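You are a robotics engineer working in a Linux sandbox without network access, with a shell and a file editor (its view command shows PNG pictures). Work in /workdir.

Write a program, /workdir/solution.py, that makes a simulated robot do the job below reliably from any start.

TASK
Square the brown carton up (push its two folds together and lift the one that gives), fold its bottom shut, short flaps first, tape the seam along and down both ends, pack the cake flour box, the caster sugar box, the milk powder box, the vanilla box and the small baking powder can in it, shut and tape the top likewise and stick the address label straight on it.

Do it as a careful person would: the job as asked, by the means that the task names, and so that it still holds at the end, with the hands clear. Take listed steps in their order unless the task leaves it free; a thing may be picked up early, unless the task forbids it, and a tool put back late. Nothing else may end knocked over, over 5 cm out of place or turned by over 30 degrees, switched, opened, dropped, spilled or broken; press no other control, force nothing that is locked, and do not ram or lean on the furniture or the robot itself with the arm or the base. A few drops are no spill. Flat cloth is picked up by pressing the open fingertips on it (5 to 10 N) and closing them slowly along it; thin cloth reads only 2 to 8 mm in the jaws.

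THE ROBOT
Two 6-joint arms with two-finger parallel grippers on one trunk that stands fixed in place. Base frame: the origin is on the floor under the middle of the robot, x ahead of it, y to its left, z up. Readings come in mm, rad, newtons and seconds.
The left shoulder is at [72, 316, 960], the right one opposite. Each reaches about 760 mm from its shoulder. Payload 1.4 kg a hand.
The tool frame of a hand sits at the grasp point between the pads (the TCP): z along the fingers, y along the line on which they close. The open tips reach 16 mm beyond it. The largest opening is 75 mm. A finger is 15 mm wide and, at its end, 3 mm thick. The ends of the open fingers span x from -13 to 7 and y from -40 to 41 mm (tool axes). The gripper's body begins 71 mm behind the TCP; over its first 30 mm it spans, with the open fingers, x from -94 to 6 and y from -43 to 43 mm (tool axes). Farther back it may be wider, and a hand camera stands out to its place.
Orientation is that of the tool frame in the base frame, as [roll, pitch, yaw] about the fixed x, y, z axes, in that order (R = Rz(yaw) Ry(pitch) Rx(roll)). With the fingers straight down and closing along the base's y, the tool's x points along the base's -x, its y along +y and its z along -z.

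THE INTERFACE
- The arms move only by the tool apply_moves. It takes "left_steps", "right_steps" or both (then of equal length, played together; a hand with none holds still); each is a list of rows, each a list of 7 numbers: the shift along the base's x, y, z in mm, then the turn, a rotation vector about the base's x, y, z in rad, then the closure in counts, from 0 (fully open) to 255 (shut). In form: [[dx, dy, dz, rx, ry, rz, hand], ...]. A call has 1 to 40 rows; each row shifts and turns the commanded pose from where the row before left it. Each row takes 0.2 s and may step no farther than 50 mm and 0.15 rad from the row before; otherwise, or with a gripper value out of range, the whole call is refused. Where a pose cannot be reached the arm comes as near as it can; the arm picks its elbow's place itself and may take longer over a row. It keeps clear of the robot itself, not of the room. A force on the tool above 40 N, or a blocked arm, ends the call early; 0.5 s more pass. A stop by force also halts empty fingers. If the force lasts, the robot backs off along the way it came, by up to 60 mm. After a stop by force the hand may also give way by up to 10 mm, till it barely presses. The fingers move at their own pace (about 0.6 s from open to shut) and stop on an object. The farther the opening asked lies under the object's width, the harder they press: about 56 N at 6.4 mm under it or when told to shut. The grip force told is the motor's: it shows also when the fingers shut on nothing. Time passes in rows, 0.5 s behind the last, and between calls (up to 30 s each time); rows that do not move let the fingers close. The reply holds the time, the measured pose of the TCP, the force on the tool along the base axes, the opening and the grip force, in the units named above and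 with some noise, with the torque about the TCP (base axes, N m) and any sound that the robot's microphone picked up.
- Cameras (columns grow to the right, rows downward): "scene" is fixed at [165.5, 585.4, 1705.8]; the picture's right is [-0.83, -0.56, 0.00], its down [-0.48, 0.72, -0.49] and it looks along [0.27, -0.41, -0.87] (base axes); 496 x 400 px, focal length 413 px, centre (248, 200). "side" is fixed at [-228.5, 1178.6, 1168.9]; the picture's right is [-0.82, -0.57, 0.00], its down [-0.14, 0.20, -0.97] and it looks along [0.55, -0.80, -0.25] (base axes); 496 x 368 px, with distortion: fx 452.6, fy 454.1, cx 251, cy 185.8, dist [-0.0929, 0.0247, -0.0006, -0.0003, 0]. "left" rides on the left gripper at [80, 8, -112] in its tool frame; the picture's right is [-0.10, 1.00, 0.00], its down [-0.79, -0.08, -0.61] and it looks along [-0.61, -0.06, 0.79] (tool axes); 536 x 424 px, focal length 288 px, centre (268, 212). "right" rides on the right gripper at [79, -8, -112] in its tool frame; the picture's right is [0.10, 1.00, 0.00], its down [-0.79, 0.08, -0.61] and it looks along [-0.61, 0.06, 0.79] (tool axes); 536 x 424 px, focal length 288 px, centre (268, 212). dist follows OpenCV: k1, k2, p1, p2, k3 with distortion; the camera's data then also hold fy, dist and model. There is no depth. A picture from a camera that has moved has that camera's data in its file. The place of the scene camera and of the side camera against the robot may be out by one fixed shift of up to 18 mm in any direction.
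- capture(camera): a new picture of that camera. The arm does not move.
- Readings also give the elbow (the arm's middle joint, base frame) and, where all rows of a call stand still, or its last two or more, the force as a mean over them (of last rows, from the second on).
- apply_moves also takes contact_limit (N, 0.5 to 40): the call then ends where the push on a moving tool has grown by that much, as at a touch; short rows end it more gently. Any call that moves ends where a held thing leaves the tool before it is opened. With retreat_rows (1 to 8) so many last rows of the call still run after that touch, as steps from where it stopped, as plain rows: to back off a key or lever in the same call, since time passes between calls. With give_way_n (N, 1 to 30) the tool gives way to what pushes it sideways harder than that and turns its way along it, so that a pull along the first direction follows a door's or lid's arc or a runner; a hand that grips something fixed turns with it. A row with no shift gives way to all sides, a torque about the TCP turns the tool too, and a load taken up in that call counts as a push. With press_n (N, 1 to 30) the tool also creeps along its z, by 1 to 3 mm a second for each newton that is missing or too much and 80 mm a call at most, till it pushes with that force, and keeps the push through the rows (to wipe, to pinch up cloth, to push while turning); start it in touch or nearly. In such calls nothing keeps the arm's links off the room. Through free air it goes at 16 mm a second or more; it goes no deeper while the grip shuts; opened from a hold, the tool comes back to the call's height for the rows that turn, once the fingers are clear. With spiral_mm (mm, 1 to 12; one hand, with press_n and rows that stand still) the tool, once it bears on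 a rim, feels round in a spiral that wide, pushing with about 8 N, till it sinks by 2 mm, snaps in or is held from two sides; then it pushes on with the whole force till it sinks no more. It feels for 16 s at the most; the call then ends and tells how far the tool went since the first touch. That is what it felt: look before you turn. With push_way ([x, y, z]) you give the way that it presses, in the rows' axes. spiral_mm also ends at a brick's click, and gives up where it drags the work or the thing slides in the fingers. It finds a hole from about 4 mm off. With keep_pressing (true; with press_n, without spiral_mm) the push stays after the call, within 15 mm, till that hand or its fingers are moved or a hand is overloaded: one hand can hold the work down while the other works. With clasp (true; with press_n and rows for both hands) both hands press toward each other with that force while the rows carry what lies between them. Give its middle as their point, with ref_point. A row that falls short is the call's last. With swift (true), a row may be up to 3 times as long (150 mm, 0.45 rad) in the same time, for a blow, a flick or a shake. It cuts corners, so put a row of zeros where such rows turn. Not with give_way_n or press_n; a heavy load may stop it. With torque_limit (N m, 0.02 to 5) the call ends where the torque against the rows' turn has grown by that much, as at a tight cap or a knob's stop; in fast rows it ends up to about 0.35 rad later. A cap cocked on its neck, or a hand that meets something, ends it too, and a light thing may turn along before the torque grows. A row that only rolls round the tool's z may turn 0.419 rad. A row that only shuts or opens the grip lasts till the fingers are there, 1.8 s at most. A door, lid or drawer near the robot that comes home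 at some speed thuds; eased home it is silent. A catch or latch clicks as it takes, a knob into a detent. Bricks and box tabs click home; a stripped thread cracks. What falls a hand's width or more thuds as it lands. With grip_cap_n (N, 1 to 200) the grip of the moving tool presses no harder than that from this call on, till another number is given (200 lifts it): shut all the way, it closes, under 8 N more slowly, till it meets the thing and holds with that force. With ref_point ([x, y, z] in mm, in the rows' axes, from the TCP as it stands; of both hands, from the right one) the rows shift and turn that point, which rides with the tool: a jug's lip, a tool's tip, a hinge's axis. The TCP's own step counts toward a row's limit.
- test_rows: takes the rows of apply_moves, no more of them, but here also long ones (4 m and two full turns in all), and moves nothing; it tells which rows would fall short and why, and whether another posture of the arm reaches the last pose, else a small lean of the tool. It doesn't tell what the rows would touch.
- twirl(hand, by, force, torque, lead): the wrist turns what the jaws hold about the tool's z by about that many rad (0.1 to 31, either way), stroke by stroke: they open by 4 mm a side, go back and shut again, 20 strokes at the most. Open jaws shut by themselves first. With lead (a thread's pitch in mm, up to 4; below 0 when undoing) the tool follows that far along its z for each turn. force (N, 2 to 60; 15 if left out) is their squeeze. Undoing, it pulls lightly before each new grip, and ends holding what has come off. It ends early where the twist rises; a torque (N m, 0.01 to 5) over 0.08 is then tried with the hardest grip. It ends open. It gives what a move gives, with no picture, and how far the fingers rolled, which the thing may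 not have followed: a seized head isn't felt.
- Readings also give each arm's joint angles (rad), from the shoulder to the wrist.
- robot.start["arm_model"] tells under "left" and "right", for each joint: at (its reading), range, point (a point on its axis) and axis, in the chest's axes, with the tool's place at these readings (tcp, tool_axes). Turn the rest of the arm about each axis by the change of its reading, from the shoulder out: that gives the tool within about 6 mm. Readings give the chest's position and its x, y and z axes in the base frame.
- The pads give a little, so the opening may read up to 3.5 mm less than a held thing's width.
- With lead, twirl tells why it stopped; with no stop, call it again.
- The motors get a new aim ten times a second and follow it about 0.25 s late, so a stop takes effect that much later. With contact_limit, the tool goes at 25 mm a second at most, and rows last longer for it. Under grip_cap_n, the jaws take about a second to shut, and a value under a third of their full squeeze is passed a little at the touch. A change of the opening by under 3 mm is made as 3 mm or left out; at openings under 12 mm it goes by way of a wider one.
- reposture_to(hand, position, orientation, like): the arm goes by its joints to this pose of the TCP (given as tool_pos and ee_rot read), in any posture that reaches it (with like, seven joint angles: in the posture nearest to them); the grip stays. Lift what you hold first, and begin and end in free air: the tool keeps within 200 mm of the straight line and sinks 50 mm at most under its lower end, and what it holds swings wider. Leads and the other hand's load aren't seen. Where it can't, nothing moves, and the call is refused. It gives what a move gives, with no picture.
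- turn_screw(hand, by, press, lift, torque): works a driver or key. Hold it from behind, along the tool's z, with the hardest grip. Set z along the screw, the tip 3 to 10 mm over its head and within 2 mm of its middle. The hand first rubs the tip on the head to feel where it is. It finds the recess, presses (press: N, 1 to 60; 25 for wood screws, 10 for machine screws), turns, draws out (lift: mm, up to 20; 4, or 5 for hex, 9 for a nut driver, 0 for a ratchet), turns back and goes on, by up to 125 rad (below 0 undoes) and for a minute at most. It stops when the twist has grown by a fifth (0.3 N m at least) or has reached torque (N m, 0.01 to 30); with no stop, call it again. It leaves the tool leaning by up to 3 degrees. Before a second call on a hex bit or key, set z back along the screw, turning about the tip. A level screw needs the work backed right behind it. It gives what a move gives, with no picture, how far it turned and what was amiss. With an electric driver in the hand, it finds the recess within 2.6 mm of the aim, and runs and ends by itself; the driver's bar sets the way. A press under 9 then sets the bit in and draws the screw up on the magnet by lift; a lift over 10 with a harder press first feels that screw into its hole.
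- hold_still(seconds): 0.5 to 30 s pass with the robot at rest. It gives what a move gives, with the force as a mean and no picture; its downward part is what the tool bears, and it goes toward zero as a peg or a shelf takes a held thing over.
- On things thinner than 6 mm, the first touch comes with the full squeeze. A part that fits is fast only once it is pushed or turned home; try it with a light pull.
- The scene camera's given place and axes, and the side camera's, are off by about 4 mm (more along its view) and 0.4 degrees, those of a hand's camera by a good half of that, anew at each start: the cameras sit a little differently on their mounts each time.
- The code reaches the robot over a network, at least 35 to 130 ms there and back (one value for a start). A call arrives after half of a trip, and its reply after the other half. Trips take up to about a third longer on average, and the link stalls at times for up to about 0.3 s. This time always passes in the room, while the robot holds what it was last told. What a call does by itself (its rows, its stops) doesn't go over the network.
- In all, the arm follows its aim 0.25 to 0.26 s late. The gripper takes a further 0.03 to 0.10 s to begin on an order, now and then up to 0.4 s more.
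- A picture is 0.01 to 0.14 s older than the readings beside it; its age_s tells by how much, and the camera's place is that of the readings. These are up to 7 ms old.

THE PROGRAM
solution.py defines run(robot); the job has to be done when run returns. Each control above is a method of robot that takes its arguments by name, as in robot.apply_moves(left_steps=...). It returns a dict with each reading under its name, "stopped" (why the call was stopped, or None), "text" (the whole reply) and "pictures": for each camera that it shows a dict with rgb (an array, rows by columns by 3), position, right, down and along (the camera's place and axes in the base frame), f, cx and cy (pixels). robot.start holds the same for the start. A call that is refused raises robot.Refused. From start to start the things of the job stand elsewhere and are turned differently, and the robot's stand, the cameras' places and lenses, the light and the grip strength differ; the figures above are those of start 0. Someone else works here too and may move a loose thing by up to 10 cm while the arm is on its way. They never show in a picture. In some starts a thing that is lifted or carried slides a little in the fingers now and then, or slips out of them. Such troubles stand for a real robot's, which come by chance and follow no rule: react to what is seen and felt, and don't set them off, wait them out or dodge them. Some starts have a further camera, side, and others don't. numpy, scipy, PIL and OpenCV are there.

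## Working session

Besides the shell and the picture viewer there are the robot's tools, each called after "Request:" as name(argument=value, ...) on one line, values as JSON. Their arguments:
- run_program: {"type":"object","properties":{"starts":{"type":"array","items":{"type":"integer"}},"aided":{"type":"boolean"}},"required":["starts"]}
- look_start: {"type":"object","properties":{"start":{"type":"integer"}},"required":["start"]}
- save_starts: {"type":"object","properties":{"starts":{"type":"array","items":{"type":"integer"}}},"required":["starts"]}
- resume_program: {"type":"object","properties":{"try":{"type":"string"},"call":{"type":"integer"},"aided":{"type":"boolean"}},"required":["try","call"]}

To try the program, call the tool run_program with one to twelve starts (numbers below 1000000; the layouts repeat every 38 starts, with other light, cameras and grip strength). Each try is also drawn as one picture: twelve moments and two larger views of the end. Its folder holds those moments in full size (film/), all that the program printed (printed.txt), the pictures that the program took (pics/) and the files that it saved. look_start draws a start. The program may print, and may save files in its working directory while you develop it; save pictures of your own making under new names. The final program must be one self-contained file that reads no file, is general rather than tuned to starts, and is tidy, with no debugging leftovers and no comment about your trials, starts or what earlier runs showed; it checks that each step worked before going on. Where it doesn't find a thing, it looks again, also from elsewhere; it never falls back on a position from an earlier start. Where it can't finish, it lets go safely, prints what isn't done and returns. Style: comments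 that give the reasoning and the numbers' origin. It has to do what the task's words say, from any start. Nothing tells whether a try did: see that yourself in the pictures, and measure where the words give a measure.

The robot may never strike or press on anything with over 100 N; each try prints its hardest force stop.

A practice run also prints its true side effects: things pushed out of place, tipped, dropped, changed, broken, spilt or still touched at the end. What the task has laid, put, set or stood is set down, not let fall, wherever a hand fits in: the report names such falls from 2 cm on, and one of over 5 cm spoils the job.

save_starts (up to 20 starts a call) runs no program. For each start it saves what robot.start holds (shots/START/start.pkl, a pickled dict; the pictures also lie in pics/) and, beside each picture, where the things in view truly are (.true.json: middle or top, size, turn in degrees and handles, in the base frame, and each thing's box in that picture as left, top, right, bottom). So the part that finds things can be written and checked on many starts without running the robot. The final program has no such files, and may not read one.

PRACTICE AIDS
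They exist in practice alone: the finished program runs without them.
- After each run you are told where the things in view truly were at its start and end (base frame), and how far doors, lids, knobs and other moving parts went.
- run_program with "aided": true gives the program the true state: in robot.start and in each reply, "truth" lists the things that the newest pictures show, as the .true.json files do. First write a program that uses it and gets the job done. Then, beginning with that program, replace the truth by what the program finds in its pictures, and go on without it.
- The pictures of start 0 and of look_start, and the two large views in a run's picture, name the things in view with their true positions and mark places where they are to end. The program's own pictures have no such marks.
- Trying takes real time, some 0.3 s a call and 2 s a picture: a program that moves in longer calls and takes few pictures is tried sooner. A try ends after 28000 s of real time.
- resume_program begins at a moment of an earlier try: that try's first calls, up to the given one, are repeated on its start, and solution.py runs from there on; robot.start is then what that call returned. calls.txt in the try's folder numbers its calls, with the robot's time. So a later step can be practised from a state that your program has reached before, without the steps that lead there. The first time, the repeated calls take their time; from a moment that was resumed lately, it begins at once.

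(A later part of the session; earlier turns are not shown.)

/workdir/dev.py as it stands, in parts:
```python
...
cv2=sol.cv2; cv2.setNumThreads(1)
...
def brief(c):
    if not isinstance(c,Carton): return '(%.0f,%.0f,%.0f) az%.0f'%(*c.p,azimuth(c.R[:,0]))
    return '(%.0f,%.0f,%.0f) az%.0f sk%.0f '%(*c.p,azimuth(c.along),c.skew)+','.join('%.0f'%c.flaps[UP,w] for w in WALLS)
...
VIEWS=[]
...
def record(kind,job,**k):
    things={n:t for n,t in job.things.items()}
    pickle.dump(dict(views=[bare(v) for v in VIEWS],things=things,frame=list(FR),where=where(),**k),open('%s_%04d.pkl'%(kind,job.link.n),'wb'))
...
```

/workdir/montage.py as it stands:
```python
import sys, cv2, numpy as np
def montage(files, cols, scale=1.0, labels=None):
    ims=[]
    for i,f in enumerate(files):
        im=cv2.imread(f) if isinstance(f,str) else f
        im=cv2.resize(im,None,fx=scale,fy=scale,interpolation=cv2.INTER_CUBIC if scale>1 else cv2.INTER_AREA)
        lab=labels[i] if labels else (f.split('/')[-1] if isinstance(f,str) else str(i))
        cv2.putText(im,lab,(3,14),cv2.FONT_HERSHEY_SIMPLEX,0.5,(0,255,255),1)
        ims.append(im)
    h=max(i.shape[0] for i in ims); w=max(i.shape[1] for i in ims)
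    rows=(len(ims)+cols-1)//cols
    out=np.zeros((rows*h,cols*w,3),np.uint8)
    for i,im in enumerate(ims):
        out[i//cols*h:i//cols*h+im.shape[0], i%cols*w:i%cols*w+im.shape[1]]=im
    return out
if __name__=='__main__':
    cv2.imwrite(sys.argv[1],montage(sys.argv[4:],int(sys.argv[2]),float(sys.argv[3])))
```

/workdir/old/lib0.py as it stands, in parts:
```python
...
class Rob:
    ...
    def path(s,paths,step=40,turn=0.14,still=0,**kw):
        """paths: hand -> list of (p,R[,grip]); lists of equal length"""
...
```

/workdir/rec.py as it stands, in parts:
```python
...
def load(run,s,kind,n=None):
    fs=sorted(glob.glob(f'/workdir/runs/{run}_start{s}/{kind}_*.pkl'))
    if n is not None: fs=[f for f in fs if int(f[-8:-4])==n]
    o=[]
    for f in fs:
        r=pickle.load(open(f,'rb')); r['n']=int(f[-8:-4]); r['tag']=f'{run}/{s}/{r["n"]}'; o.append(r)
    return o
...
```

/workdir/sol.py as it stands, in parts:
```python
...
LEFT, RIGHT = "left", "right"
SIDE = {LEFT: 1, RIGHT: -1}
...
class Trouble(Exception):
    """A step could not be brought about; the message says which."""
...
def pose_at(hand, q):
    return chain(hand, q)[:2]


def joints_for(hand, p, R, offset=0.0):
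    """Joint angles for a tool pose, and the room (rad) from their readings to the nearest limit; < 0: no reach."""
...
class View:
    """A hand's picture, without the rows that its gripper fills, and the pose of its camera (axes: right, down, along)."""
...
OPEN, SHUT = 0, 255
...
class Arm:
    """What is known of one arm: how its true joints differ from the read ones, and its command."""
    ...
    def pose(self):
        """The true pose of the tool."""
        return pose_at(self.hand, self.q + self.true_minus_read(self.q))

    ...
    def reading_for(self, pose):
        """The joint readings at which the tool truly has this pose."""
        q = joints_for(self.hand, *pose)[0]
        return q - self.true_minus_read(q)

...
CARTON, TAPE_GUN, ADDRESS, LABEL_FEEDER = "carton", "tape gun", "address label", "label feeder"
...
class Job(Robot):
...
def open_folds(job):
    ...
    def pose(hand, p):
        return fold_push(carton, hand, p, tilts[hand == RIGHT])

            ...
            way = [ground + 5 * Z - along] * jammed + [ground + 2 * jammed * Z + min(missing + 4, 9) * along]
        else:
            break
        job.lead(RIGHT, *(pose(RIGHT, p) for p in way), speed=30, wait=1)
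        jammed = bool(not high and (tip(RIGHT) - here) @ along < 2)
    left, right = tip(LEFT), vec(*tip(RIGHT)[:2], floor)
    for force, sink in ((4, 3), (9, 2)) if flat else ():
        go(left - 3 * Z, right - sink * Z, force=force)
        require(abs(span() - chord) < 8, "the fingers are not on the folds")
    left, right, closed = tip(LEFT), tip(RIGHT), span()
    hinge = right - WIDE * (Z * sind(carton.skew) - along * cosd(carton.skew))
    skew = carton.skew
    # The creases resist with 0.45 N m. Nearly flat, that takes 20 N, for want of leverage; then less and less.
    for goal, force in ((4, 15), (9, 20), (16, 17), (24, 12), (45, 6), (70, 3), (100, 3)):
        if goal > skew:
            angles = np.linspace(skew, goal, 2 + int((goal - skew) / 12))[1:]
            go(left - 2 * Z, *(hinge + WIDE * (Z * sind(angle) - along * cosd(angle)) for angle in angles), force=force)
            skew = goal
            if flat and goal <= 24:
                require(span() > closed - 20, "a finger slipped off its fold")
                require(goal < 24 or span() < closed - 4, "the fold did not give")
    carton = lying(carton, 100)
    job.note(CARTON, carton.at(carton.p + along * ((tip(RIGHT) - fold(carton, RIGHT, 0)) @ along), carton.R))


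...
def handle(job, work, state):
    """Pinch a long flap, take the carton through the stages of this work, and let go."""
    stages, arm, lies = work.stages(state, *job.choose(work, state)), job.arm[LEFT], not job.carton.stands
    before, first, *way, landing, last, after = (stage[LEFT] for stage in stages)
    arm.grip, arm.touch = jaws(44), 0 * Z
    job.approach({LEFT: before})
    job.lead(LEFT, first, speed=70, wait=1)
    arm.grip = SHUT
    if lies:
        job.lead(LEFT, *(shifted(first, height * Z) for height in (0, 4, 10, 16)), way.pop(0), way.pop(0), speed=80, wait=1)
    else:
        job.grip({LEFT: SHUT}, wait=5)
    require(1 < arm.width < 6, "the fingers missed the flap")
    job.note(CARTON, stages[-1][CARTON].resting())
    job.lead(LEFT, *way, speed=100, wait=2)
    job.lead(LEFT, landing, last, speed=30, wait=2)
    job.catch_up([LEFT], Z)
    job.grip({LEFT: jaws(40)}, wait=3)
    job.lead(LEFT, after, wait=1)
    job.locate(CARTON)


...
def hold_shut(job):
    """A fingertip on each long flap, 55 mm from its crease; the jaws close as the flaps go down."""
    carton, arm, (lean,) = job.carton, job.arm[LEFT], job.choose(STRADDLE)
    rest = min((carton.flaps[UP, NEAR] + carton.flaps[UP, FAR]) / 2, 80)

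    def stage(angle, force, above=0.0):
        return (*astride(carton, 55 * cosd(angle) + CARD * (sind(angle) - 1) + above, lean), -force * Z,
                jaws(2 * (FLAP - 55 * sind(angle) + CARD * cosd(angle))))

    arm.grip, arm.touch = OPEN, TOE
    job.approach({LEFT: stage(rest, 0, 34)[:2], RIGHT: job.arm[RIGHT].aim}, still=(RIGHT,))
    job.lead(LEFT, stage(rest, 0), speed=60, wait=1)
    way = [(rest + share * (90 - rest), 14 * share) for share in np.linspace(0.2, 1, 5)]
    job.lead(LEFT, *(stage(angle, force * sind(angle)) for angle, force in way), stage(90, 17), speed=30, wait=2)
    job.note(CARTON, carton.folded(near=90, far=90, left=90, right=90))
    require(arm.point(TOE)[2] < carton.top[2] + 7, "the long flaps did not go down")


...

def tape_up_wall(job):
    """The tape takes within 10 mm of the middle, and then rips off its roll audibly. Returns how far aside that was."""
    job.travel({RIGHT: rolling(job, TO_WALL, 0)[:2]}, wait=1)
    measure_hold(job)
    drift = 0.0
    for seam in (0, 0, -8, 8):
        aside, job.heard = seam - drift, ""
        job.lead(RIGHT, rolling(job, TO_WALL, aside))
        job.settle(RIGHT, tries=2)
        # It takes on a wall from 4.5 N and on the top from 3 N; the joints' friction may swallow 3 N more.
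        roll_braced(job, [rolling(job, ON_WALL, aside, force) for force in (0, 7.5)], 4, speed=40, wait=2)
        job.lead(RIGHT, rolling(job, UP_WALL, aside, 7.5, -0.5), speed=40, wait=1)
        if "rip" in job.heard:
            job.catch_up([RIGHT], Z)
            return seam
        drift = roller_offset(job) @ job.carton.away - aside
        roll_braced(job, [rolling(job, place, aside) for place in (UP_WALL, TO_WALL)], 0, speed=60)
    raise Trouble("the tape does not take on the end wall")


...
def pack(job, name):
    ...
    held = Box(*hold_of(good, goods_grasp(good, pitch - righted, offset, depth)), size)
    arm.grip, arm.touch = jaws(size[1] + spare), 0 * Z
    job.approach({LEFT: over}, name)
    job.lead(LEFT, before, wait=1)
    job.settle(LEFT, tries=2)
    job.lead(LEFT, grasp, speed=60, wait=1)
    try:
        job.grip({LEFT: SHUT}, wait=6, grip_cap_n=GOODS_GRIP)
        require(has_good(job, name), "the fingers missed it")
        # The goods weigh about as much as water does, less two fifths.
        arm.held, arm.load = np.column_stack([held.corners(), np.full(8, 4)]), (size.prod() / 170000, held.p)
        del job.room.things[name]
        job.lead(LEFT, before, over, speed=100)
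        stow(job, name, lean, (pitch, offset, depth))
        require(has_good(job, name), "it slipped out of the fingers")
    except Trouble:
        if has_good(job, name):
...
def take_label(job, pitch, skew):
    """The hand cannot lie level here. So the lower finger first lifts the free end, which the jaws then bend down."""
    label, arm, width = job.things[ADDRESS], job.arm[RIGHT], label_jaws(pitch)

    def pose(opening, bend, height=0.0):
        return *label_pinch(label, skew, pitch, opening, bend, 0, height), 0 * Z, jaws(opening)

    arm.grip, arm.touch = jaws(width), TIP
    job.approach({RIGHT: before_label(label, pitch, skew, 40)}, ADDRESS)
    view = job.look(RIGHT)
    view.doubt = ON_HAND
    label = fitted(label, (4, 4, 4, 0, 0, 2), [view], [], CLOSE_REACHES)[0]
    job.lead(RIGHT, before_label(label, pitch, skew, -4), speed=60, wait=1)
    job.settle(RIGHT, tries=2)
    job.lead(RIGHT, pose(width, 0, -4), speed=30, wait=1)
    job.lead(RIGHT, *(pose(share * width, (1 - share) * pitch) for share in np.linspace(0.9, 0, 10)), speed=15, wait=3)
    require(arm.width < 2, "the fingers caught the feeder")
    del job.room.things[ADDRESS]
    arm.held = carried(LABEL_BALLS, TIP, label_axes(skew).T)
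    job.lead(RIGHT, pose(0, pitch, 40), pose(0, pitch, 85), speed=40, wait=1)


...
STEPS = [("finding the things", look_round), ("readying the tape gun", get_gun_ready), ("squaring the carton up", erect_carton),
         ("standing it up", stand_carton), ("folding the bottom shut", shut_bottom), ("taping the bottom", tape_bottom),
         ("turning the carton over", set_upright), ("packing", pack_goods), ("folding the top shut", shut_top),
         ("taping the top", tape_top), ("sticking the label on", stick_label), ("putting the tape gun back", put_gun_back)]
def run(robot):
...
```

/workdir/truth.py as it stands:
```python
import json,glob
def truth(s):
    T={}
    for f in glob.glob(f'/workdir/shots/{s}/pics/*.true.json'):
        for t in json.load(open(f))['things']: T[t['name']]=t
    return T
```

```bash
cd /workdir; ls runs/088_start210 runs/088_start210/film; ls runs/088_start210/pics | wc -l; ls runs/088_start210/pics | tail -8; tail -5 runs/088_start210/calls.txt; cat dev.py
```

```text
runs/088_start210:
calls.txt
film
film.png
pics
printed.txt
solution.py

runs/088_start210/film:
00_0s.png
01_73s.png
02_125s.png
03_200s.png
04_327s.png
05_456s.png
06_704s.png
07_980s.png
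08_1211s.png
09_1424s.png
10_1761s.png
11_1991s.png
444
965_right.json
965_right.png
969_left.json
969_left.png
973_right.json
973_right.png
999_right.json
999_right.png
1013 1983.6 s apply_moves
1014 1983.7 s capture
1015 1983.8 s capture
1016 1986.0 s apply_moves
1017 1990.7 s apply_moves
# development harness: runs sol.STEPS with logging against the truth, checkpoints, saved views
import sys,pickle,os,glob,time,traceback
import numpy as np
np.set_printoptions(precision=1,suppress=True,linewidth=170)
import sol
from scipy.optimize import least_squares
cv2=sol.cv2; cv2.setNumThreads(1)
from sol import *
KNOWN=('clock','left_','right_','chest','left joints allow','right joints allow','stops so far')
OPT=dict(override=False,verbose=False,scene=False)
class Link:
    def __init__(s,robot,n=0): s.r=robot; s.start=robot.start; s.Refused=robot.Refused; s.n=n; s.truth={}; s.last={}; s.clock=robot.start.get('clock',0)
    def __getattr__(s,name):
        f=getattr(s.r,name)
        def call(**kw):
            try: r=f(**kw)
            except Exception as e: print('   ! refused',s.n,where(),str(e)[:200]); raise
            s.n+=1; s.clock=r.get('clock',s.clock)
            if name=='capture': s.last={t['name']:t for t in r.get('truth') or []}; s.truth.update(s.last)
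            else:
                s.truth={}
                x=[l for l in r['text'].split('\n') if not l.startswith(KNOWN)]
                if x: print('   !',s.n,where(),' | '.join(x)[:200],file=MOVES if all(l.startswith('heard: rip') or l=='heard: snap' for l in x) else sys.stdout)
            return r
        return call
SKIP={'call','send','play','follow','lead','lead_both','shift','grip','travel','settle','pictures','locate','locate_with','bring','approach','look','confirm','where','_follow','_locate','_look','_confirm','<lambda>','<listcomp>','<dictcomp>','_require','require','_choose','choose','go','_send'}
def where():
    f=sys._getframe(1)
    while f.f_back and f.f_code.co_name in SKIP: f=f.f_back
    return '%s:%d'%(f.f_code.co_name,f.f_lineno-f.f_code.co_firstlineno)
FR=[np.zeros(3),np.eye(3)]
def to_arm(p): return FR[1]@vec(*p)+FR[0]
TNAME={CAN:'small baking powder can',TAPE_GUN:'red tape gun',**{n:n for n in (FLOUR,SUGAR,MILK,VANILLA,ADDRESS)}}
def fit_frame(job,T):
    P=[(vec(*T[t]['centre']),job.things[n].p,n) for n,t in TNAME.items() if t in T and n in job.things]
    if 'brown carton' in T: w=job.carton.wall(NEAR); P.append((vec(*T['brown carton']['centre']),w[0]+1.75*w[1],CARTON))
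    r=lambda x:np.ravel([(rot(Z,x[2]+1e-9)@a-b)[:2]+x[:2] for a,b,_ in P])
    x=least_squares(r,np.zeros(3),loss='soft_l1').x; FR[:]=vec(*x[:2],0),rot(Z,x[2]+1e-9)
    print('frame',x,' '.join('%s(%.0f,%.0f)'%(p[2].split()[-2 if 'box' in p[2] else -1],*e) for p,e in zip(P,r(x).reshape(-1,2))))
def variants(c): return [c,c.ends_swapped(),c.faces_swapped(),c.faces_swapped().ends_swapped()]
WN={'front':NEAR,'back':FAR,'left':LEFT,'right':RIGHT}
def true_carton(T,guess):
    obs=[((UP if n.split()[3]=='bottom' else DOWN,WN[n.split()[2]]),to_arm(t['pivot']),FR[1]@vec(*t['axis']),t['now']) for n,t in T.items() if n.endswith('flap')]
    if len(obs)<2: return None
    w=[T['brown carton '+n]['now'] if n!='back wall' else 180-T['brown carton '+n]['now'] for n in ('left wall','right wall','back wall') if 'brown carton '+n in T]
    best=None
    for k,g in enumerate(variants(guess)):
        c=g.but(skew=w[0] if w else g.skew,flaps={**g.flaps,**{o[0]:o[3] for o in obs}})
        def res(x):
            d=c.changed(x); o=[]
            for (e,wl),p,a,_ in obs:
                cr,way,n=d.flap(wl,0,e); o+=[cr+1.75*n-p,60*(cross(n,way)-a)]
            return np.r_[np.ravel(o),x[3:]*.005]
        s=least_squares(res,np.zeros(6)); cost=np.linalg.norm(s.x[3:])/57+np.abs(s.fun).max()/20
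        if best is None or cost<best[0]:
            t=variants(c.changed(s.x))[k]; mark=variants(g.but(flaps={**dict.fromkeys(FLAPS,0),**{o[0]:1 for o in obs}}))[k]
            t.seen=[key for key in FLAPS if mark.flaps[key]]; t.has_skew=bool(w); t.res=np.abs(s.fun).max(); best=cost,t
    return best[1]
def true_thing(name,T,guess):
    if name==CARTON: return true_carton(T,guess)
    t=T.get(TNAME.get(name))
    if t:
        per=90 if name in(TAPE_GUN,ADDRESS) else 180; d=(t['yaw']+azimuth(FR[1][:,0])-azimuth(guess.R[:,0])+per/2)%per-per/2
        o=guess.at(to_arm(t['centre']),rot(Z,d+1e-9)@guess.R); o.tilt=t.get('tilt'); return o
def brief(c):
    if not isinstance(c,Carton): return '(%.0f,%.0f,%.0f) az%.0f'%(*c.p,azimuth(c.R[:,0]))
    return '(%.0f,%.0f,%.0f) az%.0f sk%.0f '%(*c.p,azimuth(c.along),c.skew)+','.join('%.0f'%c.flaps[UP,w] for w in WALLS)
def differ(c,t):
    e=(c.p-t.p); r=np.degrees(rotvec(c.R@t.R.T))
    if not isinstance(c,Carton): return 'd(%.0f,%.0f,%.0f) yaw%.1f tilt%s'%(*e,r[2],t.tilt),np.abs(e[:2]).max()>9 or abs(r[2])>6
    f=[c.flaps[UP,w]-t.flaps[UP,w] if (UP,w) in t.seen else None for w in WALLS]
    low=[t.flaps[k] for k in t.seen if k[0]==DOWN and abs(t.flaps[k]-c.flaps[k])>5]
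    return ('d(%.0f,%.0f,%.0f) r(%.0f,%.0f,%.1f) '%(*e,*r)+('sk%.0f '%(c.skew-t.skew) if t.has_skew else '')+','.join('?' if v is None else '%.0f'%v for v in f)+(' low%s'%low if low else ''),
            np.abs(e).max()>9 or abs(r[2])>4 or abs(c.skew-t.skew)>6 or max(abs(v or 0) for v in f)>9)
def bare(v):
    v=copy(v); v.__dict__={k:x for k,x in v.__dict__.items() if k not in('gradients','edge_maps')}; v.colour_maps={}; return v
VIEWS=[]
look0=Robot.look
def _look(s,hand):
    v=look0(s,hand); v.truth=s.link.last; v.n=s.link.n; v.tool=s.arm[hand].pose(); v.width=s.arm[hand].width; v.hold=s.hold; VIEWS.append(v)
    if sys._getframe(1).f_code.co_name in('measure_hold','pack','lay_label','take_label','test'): pickle.dump(dict(views=[bare(v)],things=dict(s.things),frame=list(FR),where=where(),packed=list(s.packed)),open('shot_%04d.pkl'%s.link.n,'wb'))
    return v
Robot.look=_look
def record(kind,job,**k):
    things={n:t for n,t in job.things.items()}
    pickle.dump(dict(views=[bare(v) for v in VIEWS],things=things,frame=list(FR),where=where(),**k),open('%s_%04d.pkl'%(kind,job.link.n),'wb'))
merit0=sol.merit; MER=[]
def _merit(*a): m=merit0(*a); MER.append(m); return m
sol.merit=_merit
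locate0=Job.locate
def _locate(s,name,*g,**k):
    VIEWS.clear(); MER.clear(); guess=g[0] if g else s.things[name]; t0=time.process_time()
    try: c=locate0(s,name,*g,**k); err=None
    except Trouble as e: c,err=guess,e
    t1=time.process_time()-t0
    if OPT['scene']: s.link.capture(camera='scene')
    t=true_thing(name,s.link.truth,c); d,bad=differ(c,t) if t else ('',False)
    print('#%d %s %s %s m%.2f/%dv %.0fs %s%s'%(s.link.n,where(),name.split()[-2 if 'box' in name else -1],brief(c),max(MER or [0]),len(VIEWS),t1,d,' BAD' if bad or err else ''))
    record('loc',s,name=name,guesses=g or (guess,),result=c,true=t)
    if OPT['override'] and t and (bad or err):
        s.note(name,t); return t
    if err: raise err
    return c
Job.locate=_locate
confirm0=Job.confirm
def _confirm(s,name,*hands):
    VIEWS.clear(); MER.clear(); c=s.things[name]; err=None
    try: confirm0(s,name,*hands)
    except Trouble as e: err=e
    t=true_thing(name,s.link.truth,c); d,bad=differ(c,t) if t else ('',False)
    if err or bad or OPT['verbose']: print('   c',s.link.n,where(),np.round(np.array(MER)*100),d,err or '')
    record('con',s,name=name,true=t,merit=list(MER))
    if err and not(OPT['override'] and not bad): raise err
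Job.confirm=_confirm
follow0=Robot.follow
def _follow(s,paths,*a,**k):
    try: follow0(s,paths,*a,**k)
    finally:
        o=''
        for h in paths:
            m=s.arm[h]; p,R=m.pose(); o+=' %s%s e%s r%s F%s w%.1f'%(h[0],np.int32(np.round(m.point(m.touch))),np.int32(np.round(m.point(m.touch)-m.aim[0]-m.aim[1]@m.touch)),np.int32(np.round(np.degrees(rotvec(R@m.aim[1].T)))),np.int32(np.round(m.force)),m.width)
        print(s.link.n,where(),o,file=MOVES)
Robot.follow=_follow
send0=Robot.send; LAG=[]
def _send(s,commands,**k):
    try: send0(s,commands,**k)
    finally:
        for h in commands:
            a=s.arm[h]; LAG.append(dict(n=s.link.n,where=where(),hand=h,rows=np.float32([joints_for(h,*c[:2])[0] for c in commands[h]]),q=a.q,way=a.way.copy(),bias=a.bias.copy(),load=a.load,push=a.push,touch=a.touch,force=a.force,aim=a.reading_for(a.aim),stopped=s.reading.get('stopped')))
Robot.send=_send
tape0=sol.tape_on
def _tape(views,points,across,normal):
    r=tape0(views,points,across,normal); print('   tape',''.join('#' if x else '.' for x in r),end='\n' if normal[2]<.5 or sys._getframe(1).f_code.co_name=='find_rolled' else '')
    pickle.dump(dict(views=[bare(v) for v in views],args=(points,across,normal)),open('tape_%04d_%d.pkl'%(views[-1].n,normal[2]>.5),'wb')); return r
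sol.tape_on=_tape
hold0=sol.measure_hold
def _hold(job):
    MER.clear(); hold0(job); p,R=job.hold; g=hold_of(GUN,gun_grasp(GUN)); d=p+R@ROLLER-g[0]-g[1]@ROLLER
    print('   hold',job.link.n,'m%.2f'%max(MER),d,file=MOVES if np.abs(d).max()<8 and max(MER)>.3 else sys.stdout)
sol.measure_hold=_hold
label0=sol.measure_label
def _label(job):
    VIEWS.clear(); MER.clear()
    try: r=label0(job); print('   label',job.link.n,'m%.2f/%dv'%(max(MER),len(VIEWS)),r[0]-job.hold[0],np.degrees(rotvec(r[1]@job.hold[1].T))); return r
    finally: record('lab',job)
sol.measure_label=_label
inside0=sol.look_inside
def _inside(job,name):
    VIEWS.clear(); MER.clear(); inside0(job,name); r=name in job.packed; t=job.link.last.get(TNAME[name]); c=job.carton
    print('   inside',job.link.n,name.split()[-2],r,'m%.2f/%dv'%(max(MER),len(VIEWS)),t and ((to_arm(t['centre'])-slot(c,name).p)@np.column_stack([c.along,c.away,Z]),t.get('tilt')))
    record('ins',job,name=name,packed=list(job.packed)); return r
sol.look_inside=_inside
choose0=Job.choose
def _choose(s,work,thing=None):
    e,c=s.best_choice(work,thing or s.carton)
    if e<3: print('   low',where(),c,round(e))
    return choose0(s,work,thing)
Job.choose=_choose
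def save_ck(job,k):
    job.grip({h:a.grip for h,a in job.arm.items()},wait=1)
    d={a:b for a,b in job.__dict__.items() if a not in('link','reading')}
    pickle.dump((job.link.n,d,list(FR)),open('ck_%d.pkl'%k,'wb')); print('== ck%d call %d t%.0f'%(k,job.link.n,job.link.clock))
def begin(robot,frm=None,**opt):
    global MOVES
    OPT.update(opt); sys.stdout=open('log.txt','w',buffering=1); MOVES=open('moves.txt','w',buffering=1)
    if frm is None: return Job(Link(robot)),0
    run_,k=frm; n,d,fr=pickle.load(open(glob.glob(f'/workdir/runs/{run_}*')[0]+f'/ck_{k}.pkl','rb')); FR[:]=fr
    L=Link(robot,n); L.start=pickle.load(open('/workdir/shots/0/start.pkl','rb')); job=Job(L); job.__dict__.update(d); job.reading=robot.start
    for h,a in job.arm.items():
        old=a.read_pose[0]; a.read(robot.start); assert np.linalg.norm(old-a.read_pose[0])<8,'RESUME MISMATCH'
    return job,k
def main(robot,frm=None,upto=99,steps=None,**opt):
    job,k0=begin(robot,frm,**opt)
    for k,(name,step) in enumerate(STEPS):
        if k<k0 or k>=upto or (steps and k not in steps): continue
        t=time.process_time(); VIEWS.clear(); MER.clear()
        try: step(job)
        except Exception as e:
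            print('FAILED',name,repr(e),[f'{f.name}:{f.lineno}' for f in traceback.extract_tb(sys.exc_info()[2])][1:]); job.link.capture(camera='scene'); break
        finally:
            pickle.dump(LAG,open('lag.pkl','wb'))
            if k==0:
                T={t['name']:t for t in robot.start.get('truth',[])}
                for v in VIEWS: T.update(v.truth)
                if T and CARTON in job.things: fit_frame(job,T)
                record('survey',job); print('edge',job.table_edge,'views',len(VIEWS),'carton',CARTON in job.things and brief(job.carton))
        print('-- %s cpu %.0fs'%(name,time.process_time()-t),end=' '); save_ck(job,k+1)
    return job
```

View /workdir/runs/088_start210/film.png

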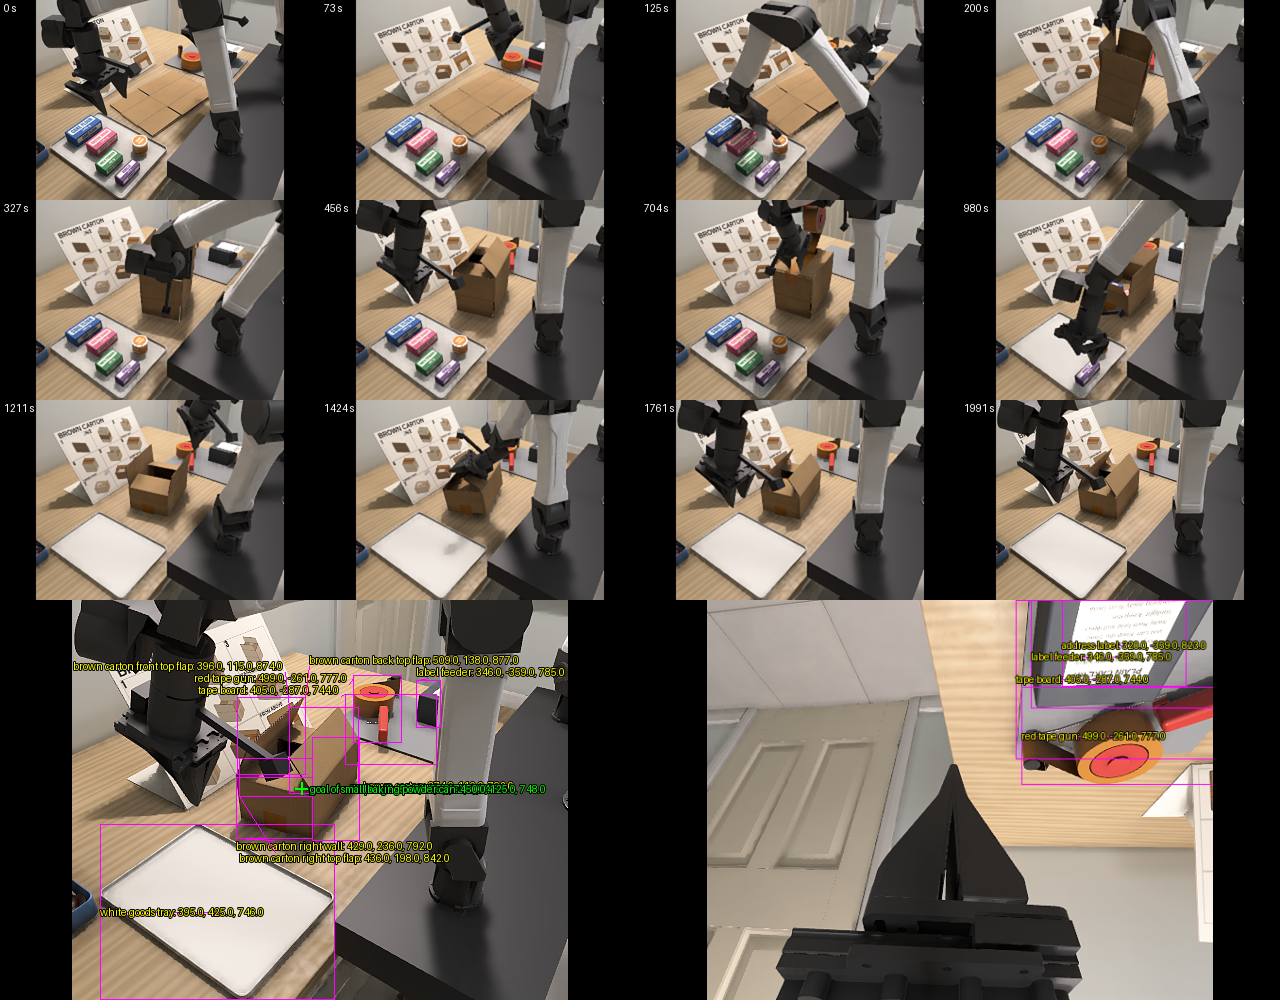

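```bash
cd /workdir && cat runs/088_start210/pics/965_right.json; echo; ls runs/088_start210/pics/*.png | sed 's/.*\///;s/.png//' | sort -n | tr '\n' ' '; echo; grep -n hold_still runs/088_start210/calls.txt | tr '\n' ';'; cat ds.py | head -60; cat rec.py
```

```text
{"position": [511.9, -302.7, 953.6], "right": [-0.8044, -0.5929, 0.0378], "down": [-0.4441, 0.6423, 0.6246], "along": [-0.3947, 0.4856, -0.78], "f": 287.5, "cx": 268.0, "cy": 212.0, "age_s": 0.027}
000_left 000_right 000_scene 000_side 002_left 003_right 006_left 007_right 009_left 010_right 013_left 014_right 016_left 017_right 020_left 021_right 024_left 025_right 028_left 029_right 031_left 032_right 036_left 040_right 045_right 059_right 064_left 065_right 097_left 098_right 103_left 116_left 117_right 121_left 132_left 133_right 137_left 138_right 145_left 146_right 151_right 152_left 159_left 160_right 164_left 165_right 173_left 174_right 179_left 191_left 192_right 197_left 198_right 204_left 205_right 210_left 222_left 223_right 227_left 235_left 236_right 240_right 244_right 251_right 255_left 260_right 275_right 285_right 288_left 289_right 292_right 295_right 298_right 303_left 304_right 311_left 312_right 316_left 317_right 323_left 324_right 328_right 332_right 336_left 337_right 340_right 351_right 355_left 359_right 374_right 384_right 388_left 389_right 392_right 395_right 398_right 402_left 403_right 414_left 415_right 418_left 419_right 424_left 425_right 432_left 433_right 438_left 439_right 445_left 446_right 450_left 460_left 470_left 471_right 475_left 485_left 495_left 496_right 498_left 506_left 515_left 516_right 521_left 531_left 540_left 541_right 545_left 555_left 564_left 565_right 569_left 570_right 576_left 577_right 582_right 583_left 589_left 590_right 594_left 595_right 601_left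 602_right 606_left 607_right 616_left 617_right 620_left 621_right 630_left 631_right 635_left 636_right 643_left 644_right 648_right 653_left 661_left 662_right 665_left 666_right 674_left 688_left 689_right 693_left 694_right 702_left 703_right 706_left 707_right 717_left 718_right 722_left 733_left 734_right 738_left 746_left 747_right 750_right 754_right 761_right 765_left 769_right 803_right 811_right 814_left 815_right 818_right 822_right 828_right 832_left 837_right 869_right 879_right 882_left 883_right 886_right 890_right 896_right 900_left 905_right 937_right 947_right 950_left 951_right 954_right 958_right 965_right 969_left 973_right 999_right 1009_right 1012_left 1013_right 1016_right 1020_right 1025_right 1029_left 1033_right 1064_right 1072_right 1075_left 1076_right 
74:74 159.5 s hold_still;141:141 309.7 s hold_still;156:156 344.4 s hold_still;184:184 404.7 s hold_still;198:198 442.1 s hold_still;383:383 816.5 s hold_still;396:396 842.9 s hold_still;547:547 1124.3 s hold_still;629:629 1293.4 s hold_still;673:673 1387.5 s hold_still;687:687 1423.9 s hold_still;import sys,glob,pickle,os,time,copy
sys.path.insert(0,'/workdir')
import numpy as np
np.set_printoptions(precision=1,suppress=True,linewidth=190)
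from sol import *
import truth as TT
STARTS=[0,1,2,4,5,6,10,16,18,29,32,36]
def raw(s,run='067'):
    st=pickle.load(open(f'/workdir/shots/{s%38}/start.pkl','rb'))
    arms={h:Arm(h,st) for h in SIDE}
    views=[pickle.load(open(f,'rb')) for f in sorted(glob.glob(f'/workdir/runs/{run}_start{s}/view_*.pkl'))[:16]]
    return arms,views
def cal(s):
    f=f'/workdir/v/cal{s}.pkl'
    if not os.path.exists(f):
        c=Calibration(*raw(s)); c.solve(); pickle.dump(c,open(f,'wb'))
    return pickle.load(open(f,'rb'))
def tr(s):
    T=TT.truth(s%38); T.update(pickle.load(open(f'/workdir/runs/067_start{s}/touch.pkl','rb'))[1]); return T
def touches(s,arms):
    o=[]
    for h,z,q,F in pickle.load(open(f'/workdir/runs/067_start{s}/touch.pkl','rb'))[0]:
        if z==-12:
            a=copy(arms[h]); a.q=q; a.push=-5*Z; o.append(min(a.point(vec(x,y,16))[2] for x in (-13,7) for y in (-3,3))-746.7)
    return np.array(o)
def ortho(v,z,x0,x1,y0,y1,res=1.0):
    xs=np.arange(x1,x0,-res); ys=np.arange(y1,y0,-res); P=np.stack([*np.meshgrid(xs,ys,indexing='ij'),np.full((len(xs),len(ys)),z)],-1)
    uv=v.project(P).astype(np.float32); im=cv2.remap(v.rgb,uv[...,0],uv[...,1],cv2.INTER_CUBIC); ok=cv2.remap(v.free.astype(np.uint8),uv[...,0],uv[...,1],cv2.INTER_NEAREST)>0
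    ok&=((P-v.p)@v.R[:,2])>0
    return im*ok[...,None],ok
def save(ims,cols,scale=1,f='/workdir/v/a.png'):
    from montage import montage
    cv2.imwrite(f,montage([np.ascontiguousarray(i[...,::-1]) for i in ims],cols,scale))
def draw(v,things,others=[],scale=1,crop=None):
    im=cv2.resize(v.rgb,None,fx=scale,fy=scale,interpolation=cv2.INTER_CUBIC)
    for t in things:
        w,px,n=Spots(t,5).seen(v,others)
        if len(w):
            off,st=nearest_edges(v,px,n,1.2); q=st*np.exp(-.5*(off/1.2)**2)
            for p,k in zip(px,q): cv2.circle(im,tuple(int(x) for x in (p+.5)*scale),1,(0,255,0) if k>.3 else (255,0,0),-1)
    return im[:int(300*scale)][::-1,::-1]
def flat(x,y,yaw):
    # middle of the flat carton; yaw of its bottom-to-top axis
    u=rot(Z,yaw)@X; R=np.column_stack([cross(Z,u),-Z,-u]); return Carton(vec(x,y,743.5+75*np.sin(np.radians(2))),R,2.0)
def az(v): return np.degrees(np.arctan2(v[1],v[0]))
class Par(Thing):
    def __init__(s,f,dims,p,R):
        Thing.__init__(s,p,*f(*dims)); s.R=R; s.f=f; s.dims=np.array(dims,float)
    def changed(s,by):
        by=np.pad(by,(0,6+len(s.dims)-len(by))); return Par(s.f,s.dims+by[6:],s.p+by[:3],turned(np.radians(by[3:6]))@s.R)
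def zoom(v,things,p,half=110,scale=3.,others=[]):
    im=draw(v,things,others,scale)[::-1,::-1]; u,w=(v.project(p)*scale).astype(int); h=int(half*scale); im=np.pad(im,((2*h,2*h),(2*h,2*h),(0,0)))
    return im[w+h+h//4:w+3*h-h//4,u+h:u+3*h][::-1,::-1]
from ds import *
import dev
def load(run,s,kind,n=None):
    fs=sorted(glob.glob(f'/workdir/runs/{run}_start{s}/{kind}_*.pkl'))
    if n is not None: fs=[f for f in fs if int(f[-8:-4])==n]
    o=[]
    for f in fs:
        r=pickle.load(open(f,'rb')); r['n']=int(f[-8:-4]); r['tag']=f'{run}/{s}/{r["n"]}'; o.append(r)
    return o
def pic(v,things,others=[],scale=1): return np.ascontiguousarray(draw(v,things,others,scale))
```

```bash
cd /workdir && cat > pics.py <<'E'
import sys,cv2,numpy as np,glob
from montage import montage
def show(run,names,cols=4,scale=0.6,f='/workdir/v/a.png'):
    ims=[]
    for n in names:
        for p in sorted(glob.glob(f'/workdir/runs/{run}/pics/{n:03d}_*.png')):
            im=np.ascontiguousarray(cv2.imread(p)[:330][::-1,::-1]); cv2.putText(im,p.split('/')[-1][:-4],(5,22),0,0.8,(0,255,255),2); ims.append(im)
    cv2.imwrite(f,montage(ims,cols,scale))
if __name__=='__main__': show(sys.argv[1],[int(x) for x in sys.argv[2].split(',')],*(eval(a) for a in sys.argv[3:]))
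E
python3 pics.py 088_start210 688,689,693,694,702,703,706,707,717,718,722,733,734,738,746,747,765,769,814,815 4 0.6
```

```text
(no output)
```

View /workdir/v/a.png

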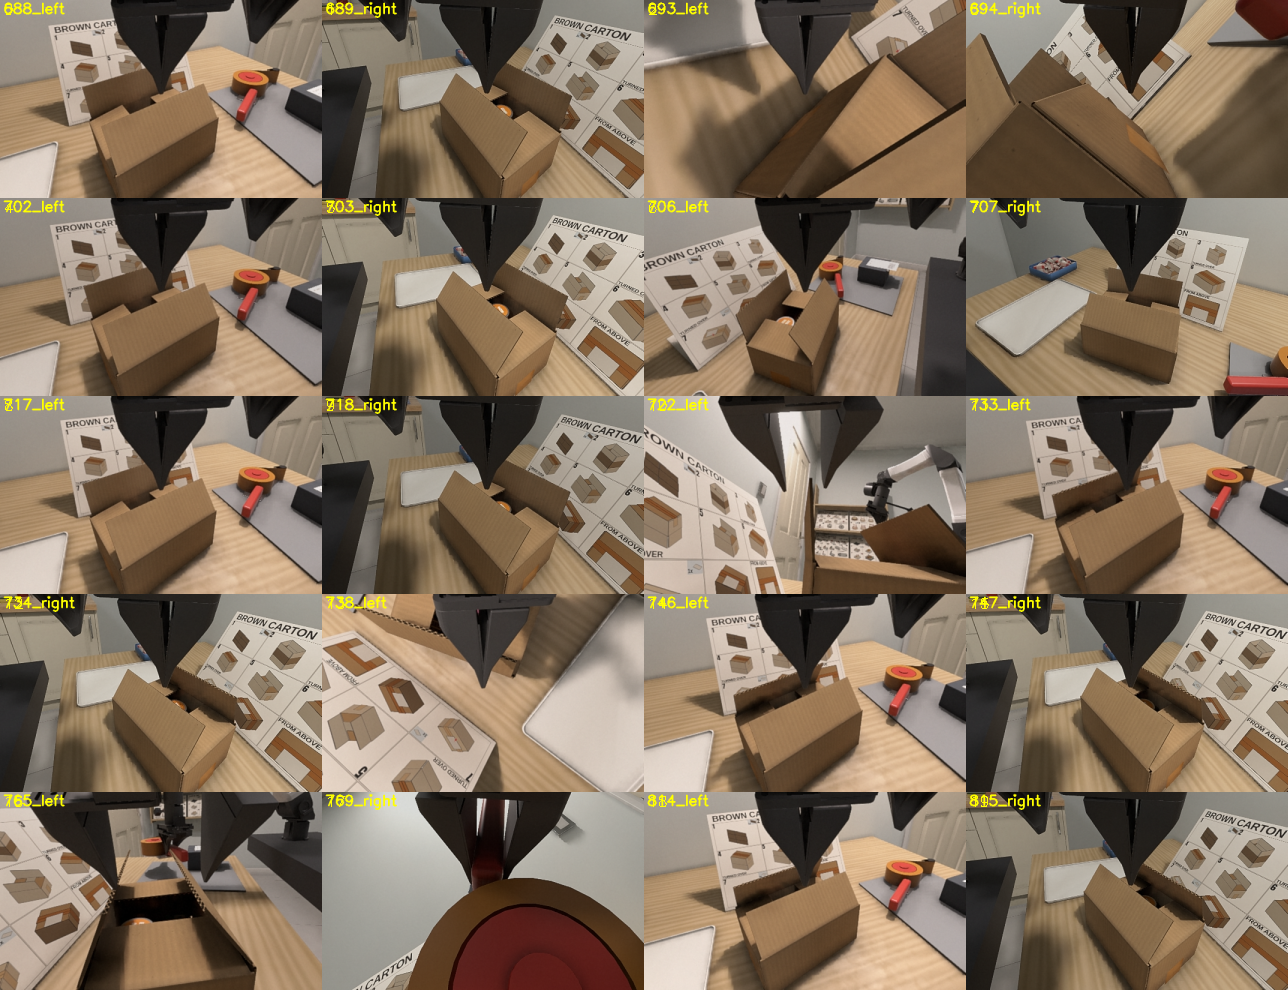

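Request:
save_starts(starts=[200,202,204,206,208,210,212,214,216,218])

```text
shots/200: start.pkl, pics/000_scene.true.json, pics/000_right.true.json, pics/000_left.true.json, pics/000_side.true.json
shots/202: start.pkl, pics/000_scene.true.json, pics/000_right.true.json, pics/000_left.true.json, pics/000_side.true.json
shots/204: start.pkl, pics/000_scene.true.json, pics/000_right.true.json, pics/000_left.true.json, pics/000_side.true.json
shots/206: start.pkl, pics/000_scene.true.json, pics/000_right.true.json, pics/000_left.true.json, pics/000_side.true.json
shots/208: start.pkl, pics/000_scene.true.json, pics/000_right.true.json, pics/000_left.true.json, pics/000_side.true.json
shots/210: start.pkl, pics/000_scene.true.json, pics/000_right.true.json, pics/000_left.true.json, pics/000_side.true.json
shots/212: start.pkl, pics/000_scene.true.json, pics/000_right.true.json, pics/000_left.true.json, pics/000_side.true.json
shots/214: start.pkl, pics/000_scene.true.json, pics/000_right.true.json, pics/000_left.true.json, pics/000_side.true.json
shots/216: start.pkl, pics/000_scene.true.json, pics/000_right.true.json, pics/000_left.true.json, pics/000_side.true.json
shots/218: start.pkl, pics/000_scene.true.json, pics/000_right.true.json, pics/000_left.true.json, pics/000_side.true.json
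```

```bash
cd /workdir && cat mock.py
```

```text
# dry run on a layout: the arms go exactly where they are aimed and things are where they are expected
import sys,time,traceback,pickle
from lay import *
import sol
class Link:
    def __init__(s,n): s.start=pickle.load(open(f'/workdir/shots/{n}/start.pkl','rb')); s.t=0; s.n=0
    def hold_still(s,seconds): s.t+=seconds
VERB=len(sys.argv)>2 and sys.argv[2]=='v'
class Mock(Job):
    def send(s,rows,**k):
        for h in rows:
            a=s.arm[h]; a.grip=rows[h][-1][2]; a.command=rows[h][-1][:2]; a.q=a.reading_for(a.aim); a.read_pose=pose_at(h,a.q); a.width=75*(1-a.grip/255)
            if a.held is not None and h==LEFT: a.width=s.w
        s.heard='rip'
        s.link.t+=.2*len(rows[h])+.6; s.link.n+=1
    def settle(s,*a,**k): pass
    def look(s,h): s.pics+=1; return Link.__new__(Link)
    def confirm(s,n,*h): s.pics+=len(h)
    def locate(s,name,*g,hands=SIDE,sides=1):
        g=g[0] if g else s.things[name]; s.note(name,g); s.pictures(g.p+20*Z,[h for h in hands if s.arm[h].held is None]); return g
    def best_place(s,*a):
        s.np=getattr(s,'np',0)+1; return Job.best_place(s,*a)
    def choose(s,work,thing=None):
        e,c=s.best_choice(work,thing or s.carton); s.eases.append((round(e),sys._getframe(1).f_code.co_name.replace('<dictcomp>',sys._getframe(2).f_code.co_name),c)); return c
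    def follow(s,paths,*a,**k):
        for i in range(len(next(iter(paths.values())))):
            B={h:(arm.balls(joints_for(h,*paths[h][i][:2])[0]) if h in paths else arm.balls()) for h,arm in s.arm.items()}
            f=sys._getframe(1)
            while f.f_code.co_name in('lead','lead_both','shift','travel','approach','pictures','locate'): f=f.f_back
            w={'l|r':apartness(B[LEFT],B[RIGHT])-20}
            for h in paths:
                for n,b in s.room.things.items():
                    if n not in(CARTON,'table') and n not in GOODS and not(n in(TAPE_GUN,'board') and 'gun' in f.f_code.co_name) and not(n in(ADDRESS,LABEL_FEEDER) and 'label' in f.f_code.co_name) and not(n=='tray' and f.f_code.co_name=='pack'): w[h[0]+'|'+n]=gaps(B[h],b).min()
            for n,v in w.items():
                if v<2: key=f.f_code.co_name+':'+n; s.near[key]=min(s.near.get(key,9),round(v))
        return Job.follow(s,paths,*a,**k)
    def attempt(s,what,step,*a,**k): return step()
sol.require=lambda g,t:None if g or not any(w in str(t) for w in('cannot get','no place','no room')) else (_ for _ in ()).throw(Trouble(t))
sol.measure_hold=lambda job:None
sol.measure_label=lambda job:(job.pictures(job.arm[RIGHT].point(job.hold[0]),[LEFT],0,330),job.hold)[1]
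sol.found=lambda t,*a:(t,1.)
sol.fitted=lambda t,s,v,*a:(t,v)
sol.tape_on=lambda v,p,*a:np.full(len(p),sys._getframe(1).f_code.co_name!='find_rolled')
way0=sol.way_in
def _way(job,name):
    r=way0(job,name); lean,pitch,offset=r[:3]; panels=job.carton.boxes()
    boxes=[Box(p.p+38*p.R[:,1],p.R,p.size+76*Y) for p in panels[:4]+panels[8:]]+[b for k in job.packed for b in slot(job.carton,k).boxes()]
    poses=lowering(job.carton,name,lean,(pitch,offset),(0,25,50,80,110,185))
    gap=min(gaps(arm_balls(LEFT,joints_for(LEFT,*p)[0],size_of(name)[1]+6),boxes).min() for p in poses[:-1]); reach=min(job.arm[LEFT].room(p) for p in poses)
    pick=best_picking(job,name,(pitch,offset),{CARTON:job.carton})[0]
    if VERB or gap<0 or reach<.04 or pick<3 or r[-1]: job.near['%s%s g%.0f r%.0f p'%(name.split()[-2],tuple(int(x) for x in r),gap,100*reach)]=pick
    return r
sol.way_in=_way
slide0=sol.slide_carton
def _slide(job,goal): job.near['SLIDE@%s'%sys._getframe(2).f_code.co_name]=np.linalg.norm(goal.p-job.carton.p); slide0(job,goal)
sol.slide_carton=_slide
def dry(n,upto=99):
    j=Mock(Link(n)); j.pics=0; j.w=40; j.eases=[]; j.near={}; th=layout(n); j.table_edge=th.pop('edge').p[0]; t0=time.time()
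    for k,t in th.items(): j.note({'gun':TAPE_GUN,'label':ADDRESS,'feeder':LABEL_FEEDER}.get(k,k),t)
    for h in SIDE: j.arm[h].aim=survey_pose(h,*SURVEY[-1])
    out=['from %.0f,%.0f,%.0f'%(*j.carton.p[:2],azimuth(j.carton.along))]
    for name,step in STEPS[1:upto]:
        t=time.time()
        try: step(j)
        except Trouble as e: out.append('FAIL %s: %s @%s'%(step.__name__,e,[f.name for f in traceback.extract_tb(sys.exc_info()[2]) if f.name not in('<lambda>','attempt','dry')][1:])); break
        c=j.carton; s='%.0f,%.0f,%.0f'%(*c.p[:2],azimuth(c.along))
        if VERB: print(step.__name__,s,'%.0fs'%(time.time()-t),j.link.n,j.link.t)
        if step.__name__ in('erect_carton','stand_carton','set_upright','shut_top','stick_label'): out.append(s)
    print(n,'e%.0f'%j.table_edge,*out,'| low',*['%s%s=%d'%(f,'' if not VERB else c,e) for e,f,c in j.eases if e<6 or VERB],'| near',*['%s=%d'%k for k in j.near.items()],'| %.0fs'%(time.time()-t0),*([j.link.n,j.link.t,j.pics] if VERB else []),flush=True)
    return j
if __name__=='__main__':
    for n in eval(sys.argv[1]): dry(n,int(os.environ.get('UPTO',99)))
```

```bash
cd /workdir && cat > rep.py <<'E'
# replay of a self-contained run from its saved pictures: the arms go where aimed, pictures come as recorded
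import sys,os,glob,json,pickle,importlib.util,time
import numpy as np
np.set_printoptions(precision=1,suppress=True,linewidth=170)
import dev, sol
from dev import brief, bare, where, MER
from sol import *
class End(Exception): pass
class Link:
    def __init__(s,run):
        s.dir=glob.glob(f'/workdir/runs/{run}*')[0]; n=s.dir.split('start')[-1]
        s.start=pickle.load(open(f'/workdir/shots/{n}/start.pkl','rb')); s.truth={}; s.last={}; s.n=0; s.clock=0
        s.files=sorted((int(os.path.basename(f).split('_')[0]),f) for f in glob.glob(s.dir+'/pics/*.png')); s.files=[f for f in s.files if f[0]]
        s.mount={}
        for h in SIDE:
            a=Arm(h,s.start); v=View(s.start['pictures'][h]); p,R=a.read_pose; s.mount[h]=R.T@(v.p-p),R.T@v.R
    def hold_still(s,seconds): pass
    def peek(s,hand):
        if not s.files: raise End('no more pictures')
        n,f=s.files[0]
        if hand not in os.path.basename(f): raise End('diverged at %s, wanted %s'%(f,hand))
        d=json.load(open(f[:-3]+'json')); d['rgb']=cv2.imread(f)[...,::-1]; return d
    def capture(s,camera):
        d=s.peek(camera); s.n=s.files.pop(0)[0]; return dict(pictures={camera:d})
class Rep(Job):
    def send(s,rows,**k):
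        for h in rows:
            a=s.arm[h]; a.grip=rows[h][-1][2]; a.command=rows[h][-1][:2]; a.q=a.reading_for(a.aim); a.read_pose=pose_at(h,a.q); a.width=75*(1-a.grip/255)
            if a.held is not None and len(a.held)>4 and a.grip==SHUT: a.width=40 if h==LEFT else 22*(TAPE_GUN not in s.things)
        s.heard='rip'
    def settle(s,*a,**k): pass
    def restate(s,a): a.astray=False
    def look(s,h):
        v=View(s.link.peek(h)); a=s.arm[h]; m=s.link.mount[h]; R=v.R@m[1].T; a.read_pose=v.p-R@m[0],R; a.q=joints_for(h,*a.read_pose)[0]
        e=np.linalg.norm(a.pose()[0]-a.aim[0])
        if e>25 and s.things: print('   (pose off %.0f at %d)'%(e,s.link.files[0][0]))
        return Job.look(s,h)
PHYS=('fingers missed','not on the folds','slipped','did not give','did not go down','ran off','caught the feeder')
FORCE={}
def _require(good,t):
    f=sys._getframe(1).f_code.co_name
    if any(w in str(t) for w in PHYS):
        for (lo,hi),w in list(FORCE.items()):
            if w in t and lo<=J.link.n<=hi: del FORCE[lo,hi]; raise Trouble(t)
    elif not good: raise Trouble(t)
sol.require=_require; sol.has_gun=lambda a:True; sol.has_good=lambda j,n:not any(lo<=j.link.n<=hi and 'missed it' in w for (lo,hi),w in LOST.items())
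LOST={}
def forced(name):
    f0=getattr(sol,name)
    def f(job,*a):
        r=f0(job,*a)
        for (lo,hi),w in list(FORCE.items()):
            if w==name and lo<=job.link.n<=hi: del FORCE[lo,hi]; raise Trouble('forced '+name)
        return r
    setattr(sol,name,f)
forced('tape_up_wall')
def replay(run,force={},upto=99):
    global J
    FORCE.update(force); LOST.update(force); out='/workdir/runs/rep_start'+run.split('start')[-1]; os.makedirs(out,exist_ok=True); os.chdir(out); dev.MOVES=open('moves.txt','w')
    sys.stdout=open('log.txt','w',buffering=1); J=job=Rep(Link(run))
    try:
        for k,(name,step) in enumerate(STEPS[:upto]):
            dev.VIEWS.clear(); step(job); print('==',name,job.link.n)
            if k==0: dev.record('survey',job); print({n:brief(t) for n,t in job.things.items()})
    except (End,Trouble) as e: print('END',repr(e))
if __name__=='__main__': replay(sys.argv[1],*map(eval,sys.argv[2:]))
E
export OPENBLAS_NUM_THREADS=1; (python3 rep.py 088_start210 > /tmp/r210.txt 2>&1 &  python3 rep.py 088_start204 > /tmp/r204.txt 2>&1; wait); cat /tmp/r210.txt /tmp/r204.txt; tail -42 runs/rep_start210/log.txt | cut -c1-220
```

```text
== finding the things 40
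{'leaflet': '(600,101,742) az2', 'carton': '(393,108,746) az83 sk2 0,0,0,0', 'board': '(409,-277,743) az2', 'cake flour box': '(483,437,763) az93', 'caster sugar box': '(399,434,761) az92', 'milk powder box': '(321,476,7
#59 release_gun:4 gun (510,-255,778) az-57 m0.94/1v 0s 
== readying the tape gun 59
#98 find_lying:1 carton (411,189,820) az83 sk92 0,0,0,0 m0.54/2v 1s 
== squaring the carton up 98
#117 handle:19 carton (366,129,867) az112 sk75 -0,-0,1,-6 m0.64/2v 2s 
== standing it up 117
#133 handle:19 carton (374,108,867) az112 sk92 1,-1,0,-8 m0.63/2v 2s 
#146 bend_short_flap:17 carton (375,106,866) az112 sk90 47,-0,1,-9 m0.62/2v 2s 
#160 bend_short_flap:17 carton (380,98,866) az110 sk87 47,40,1,-10 m0.60/2v 2s 
#174 fold_short_flaps:14 carton (384,98,865) az111 sk88 88,87,1,-11 m0.59/2v 2s 
#192 crease:32 carton (380,110,867) az105 sk89 89,88,36,-9 m0.58/2v 2s 
#205 act:7 carton (395,98,867) az109 sk88 88,88,37,-9 m0.60/2v 2s 
#223 crease:32 carton (394,99,866) az109 sk88 86,87,36,28 m0.56/2v 2s 
#236 flatten:16 carton (407,100,866) az109 sk88 87,89,39,49 m0.57/2v 2s 
== folding the bottom shut 236
#240 find_gun:7 gun (510,-255,779) az-57 m0.94/1v 0s 
   c 244 grip_gun:3 [41. 40. 45.]  the tape gun is not where it was
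While trying to tape the seam: the tape gun is not where it was.
END End('diverged at /workdir/runs/088_start210/pics/251_right.png, wanted left')
```

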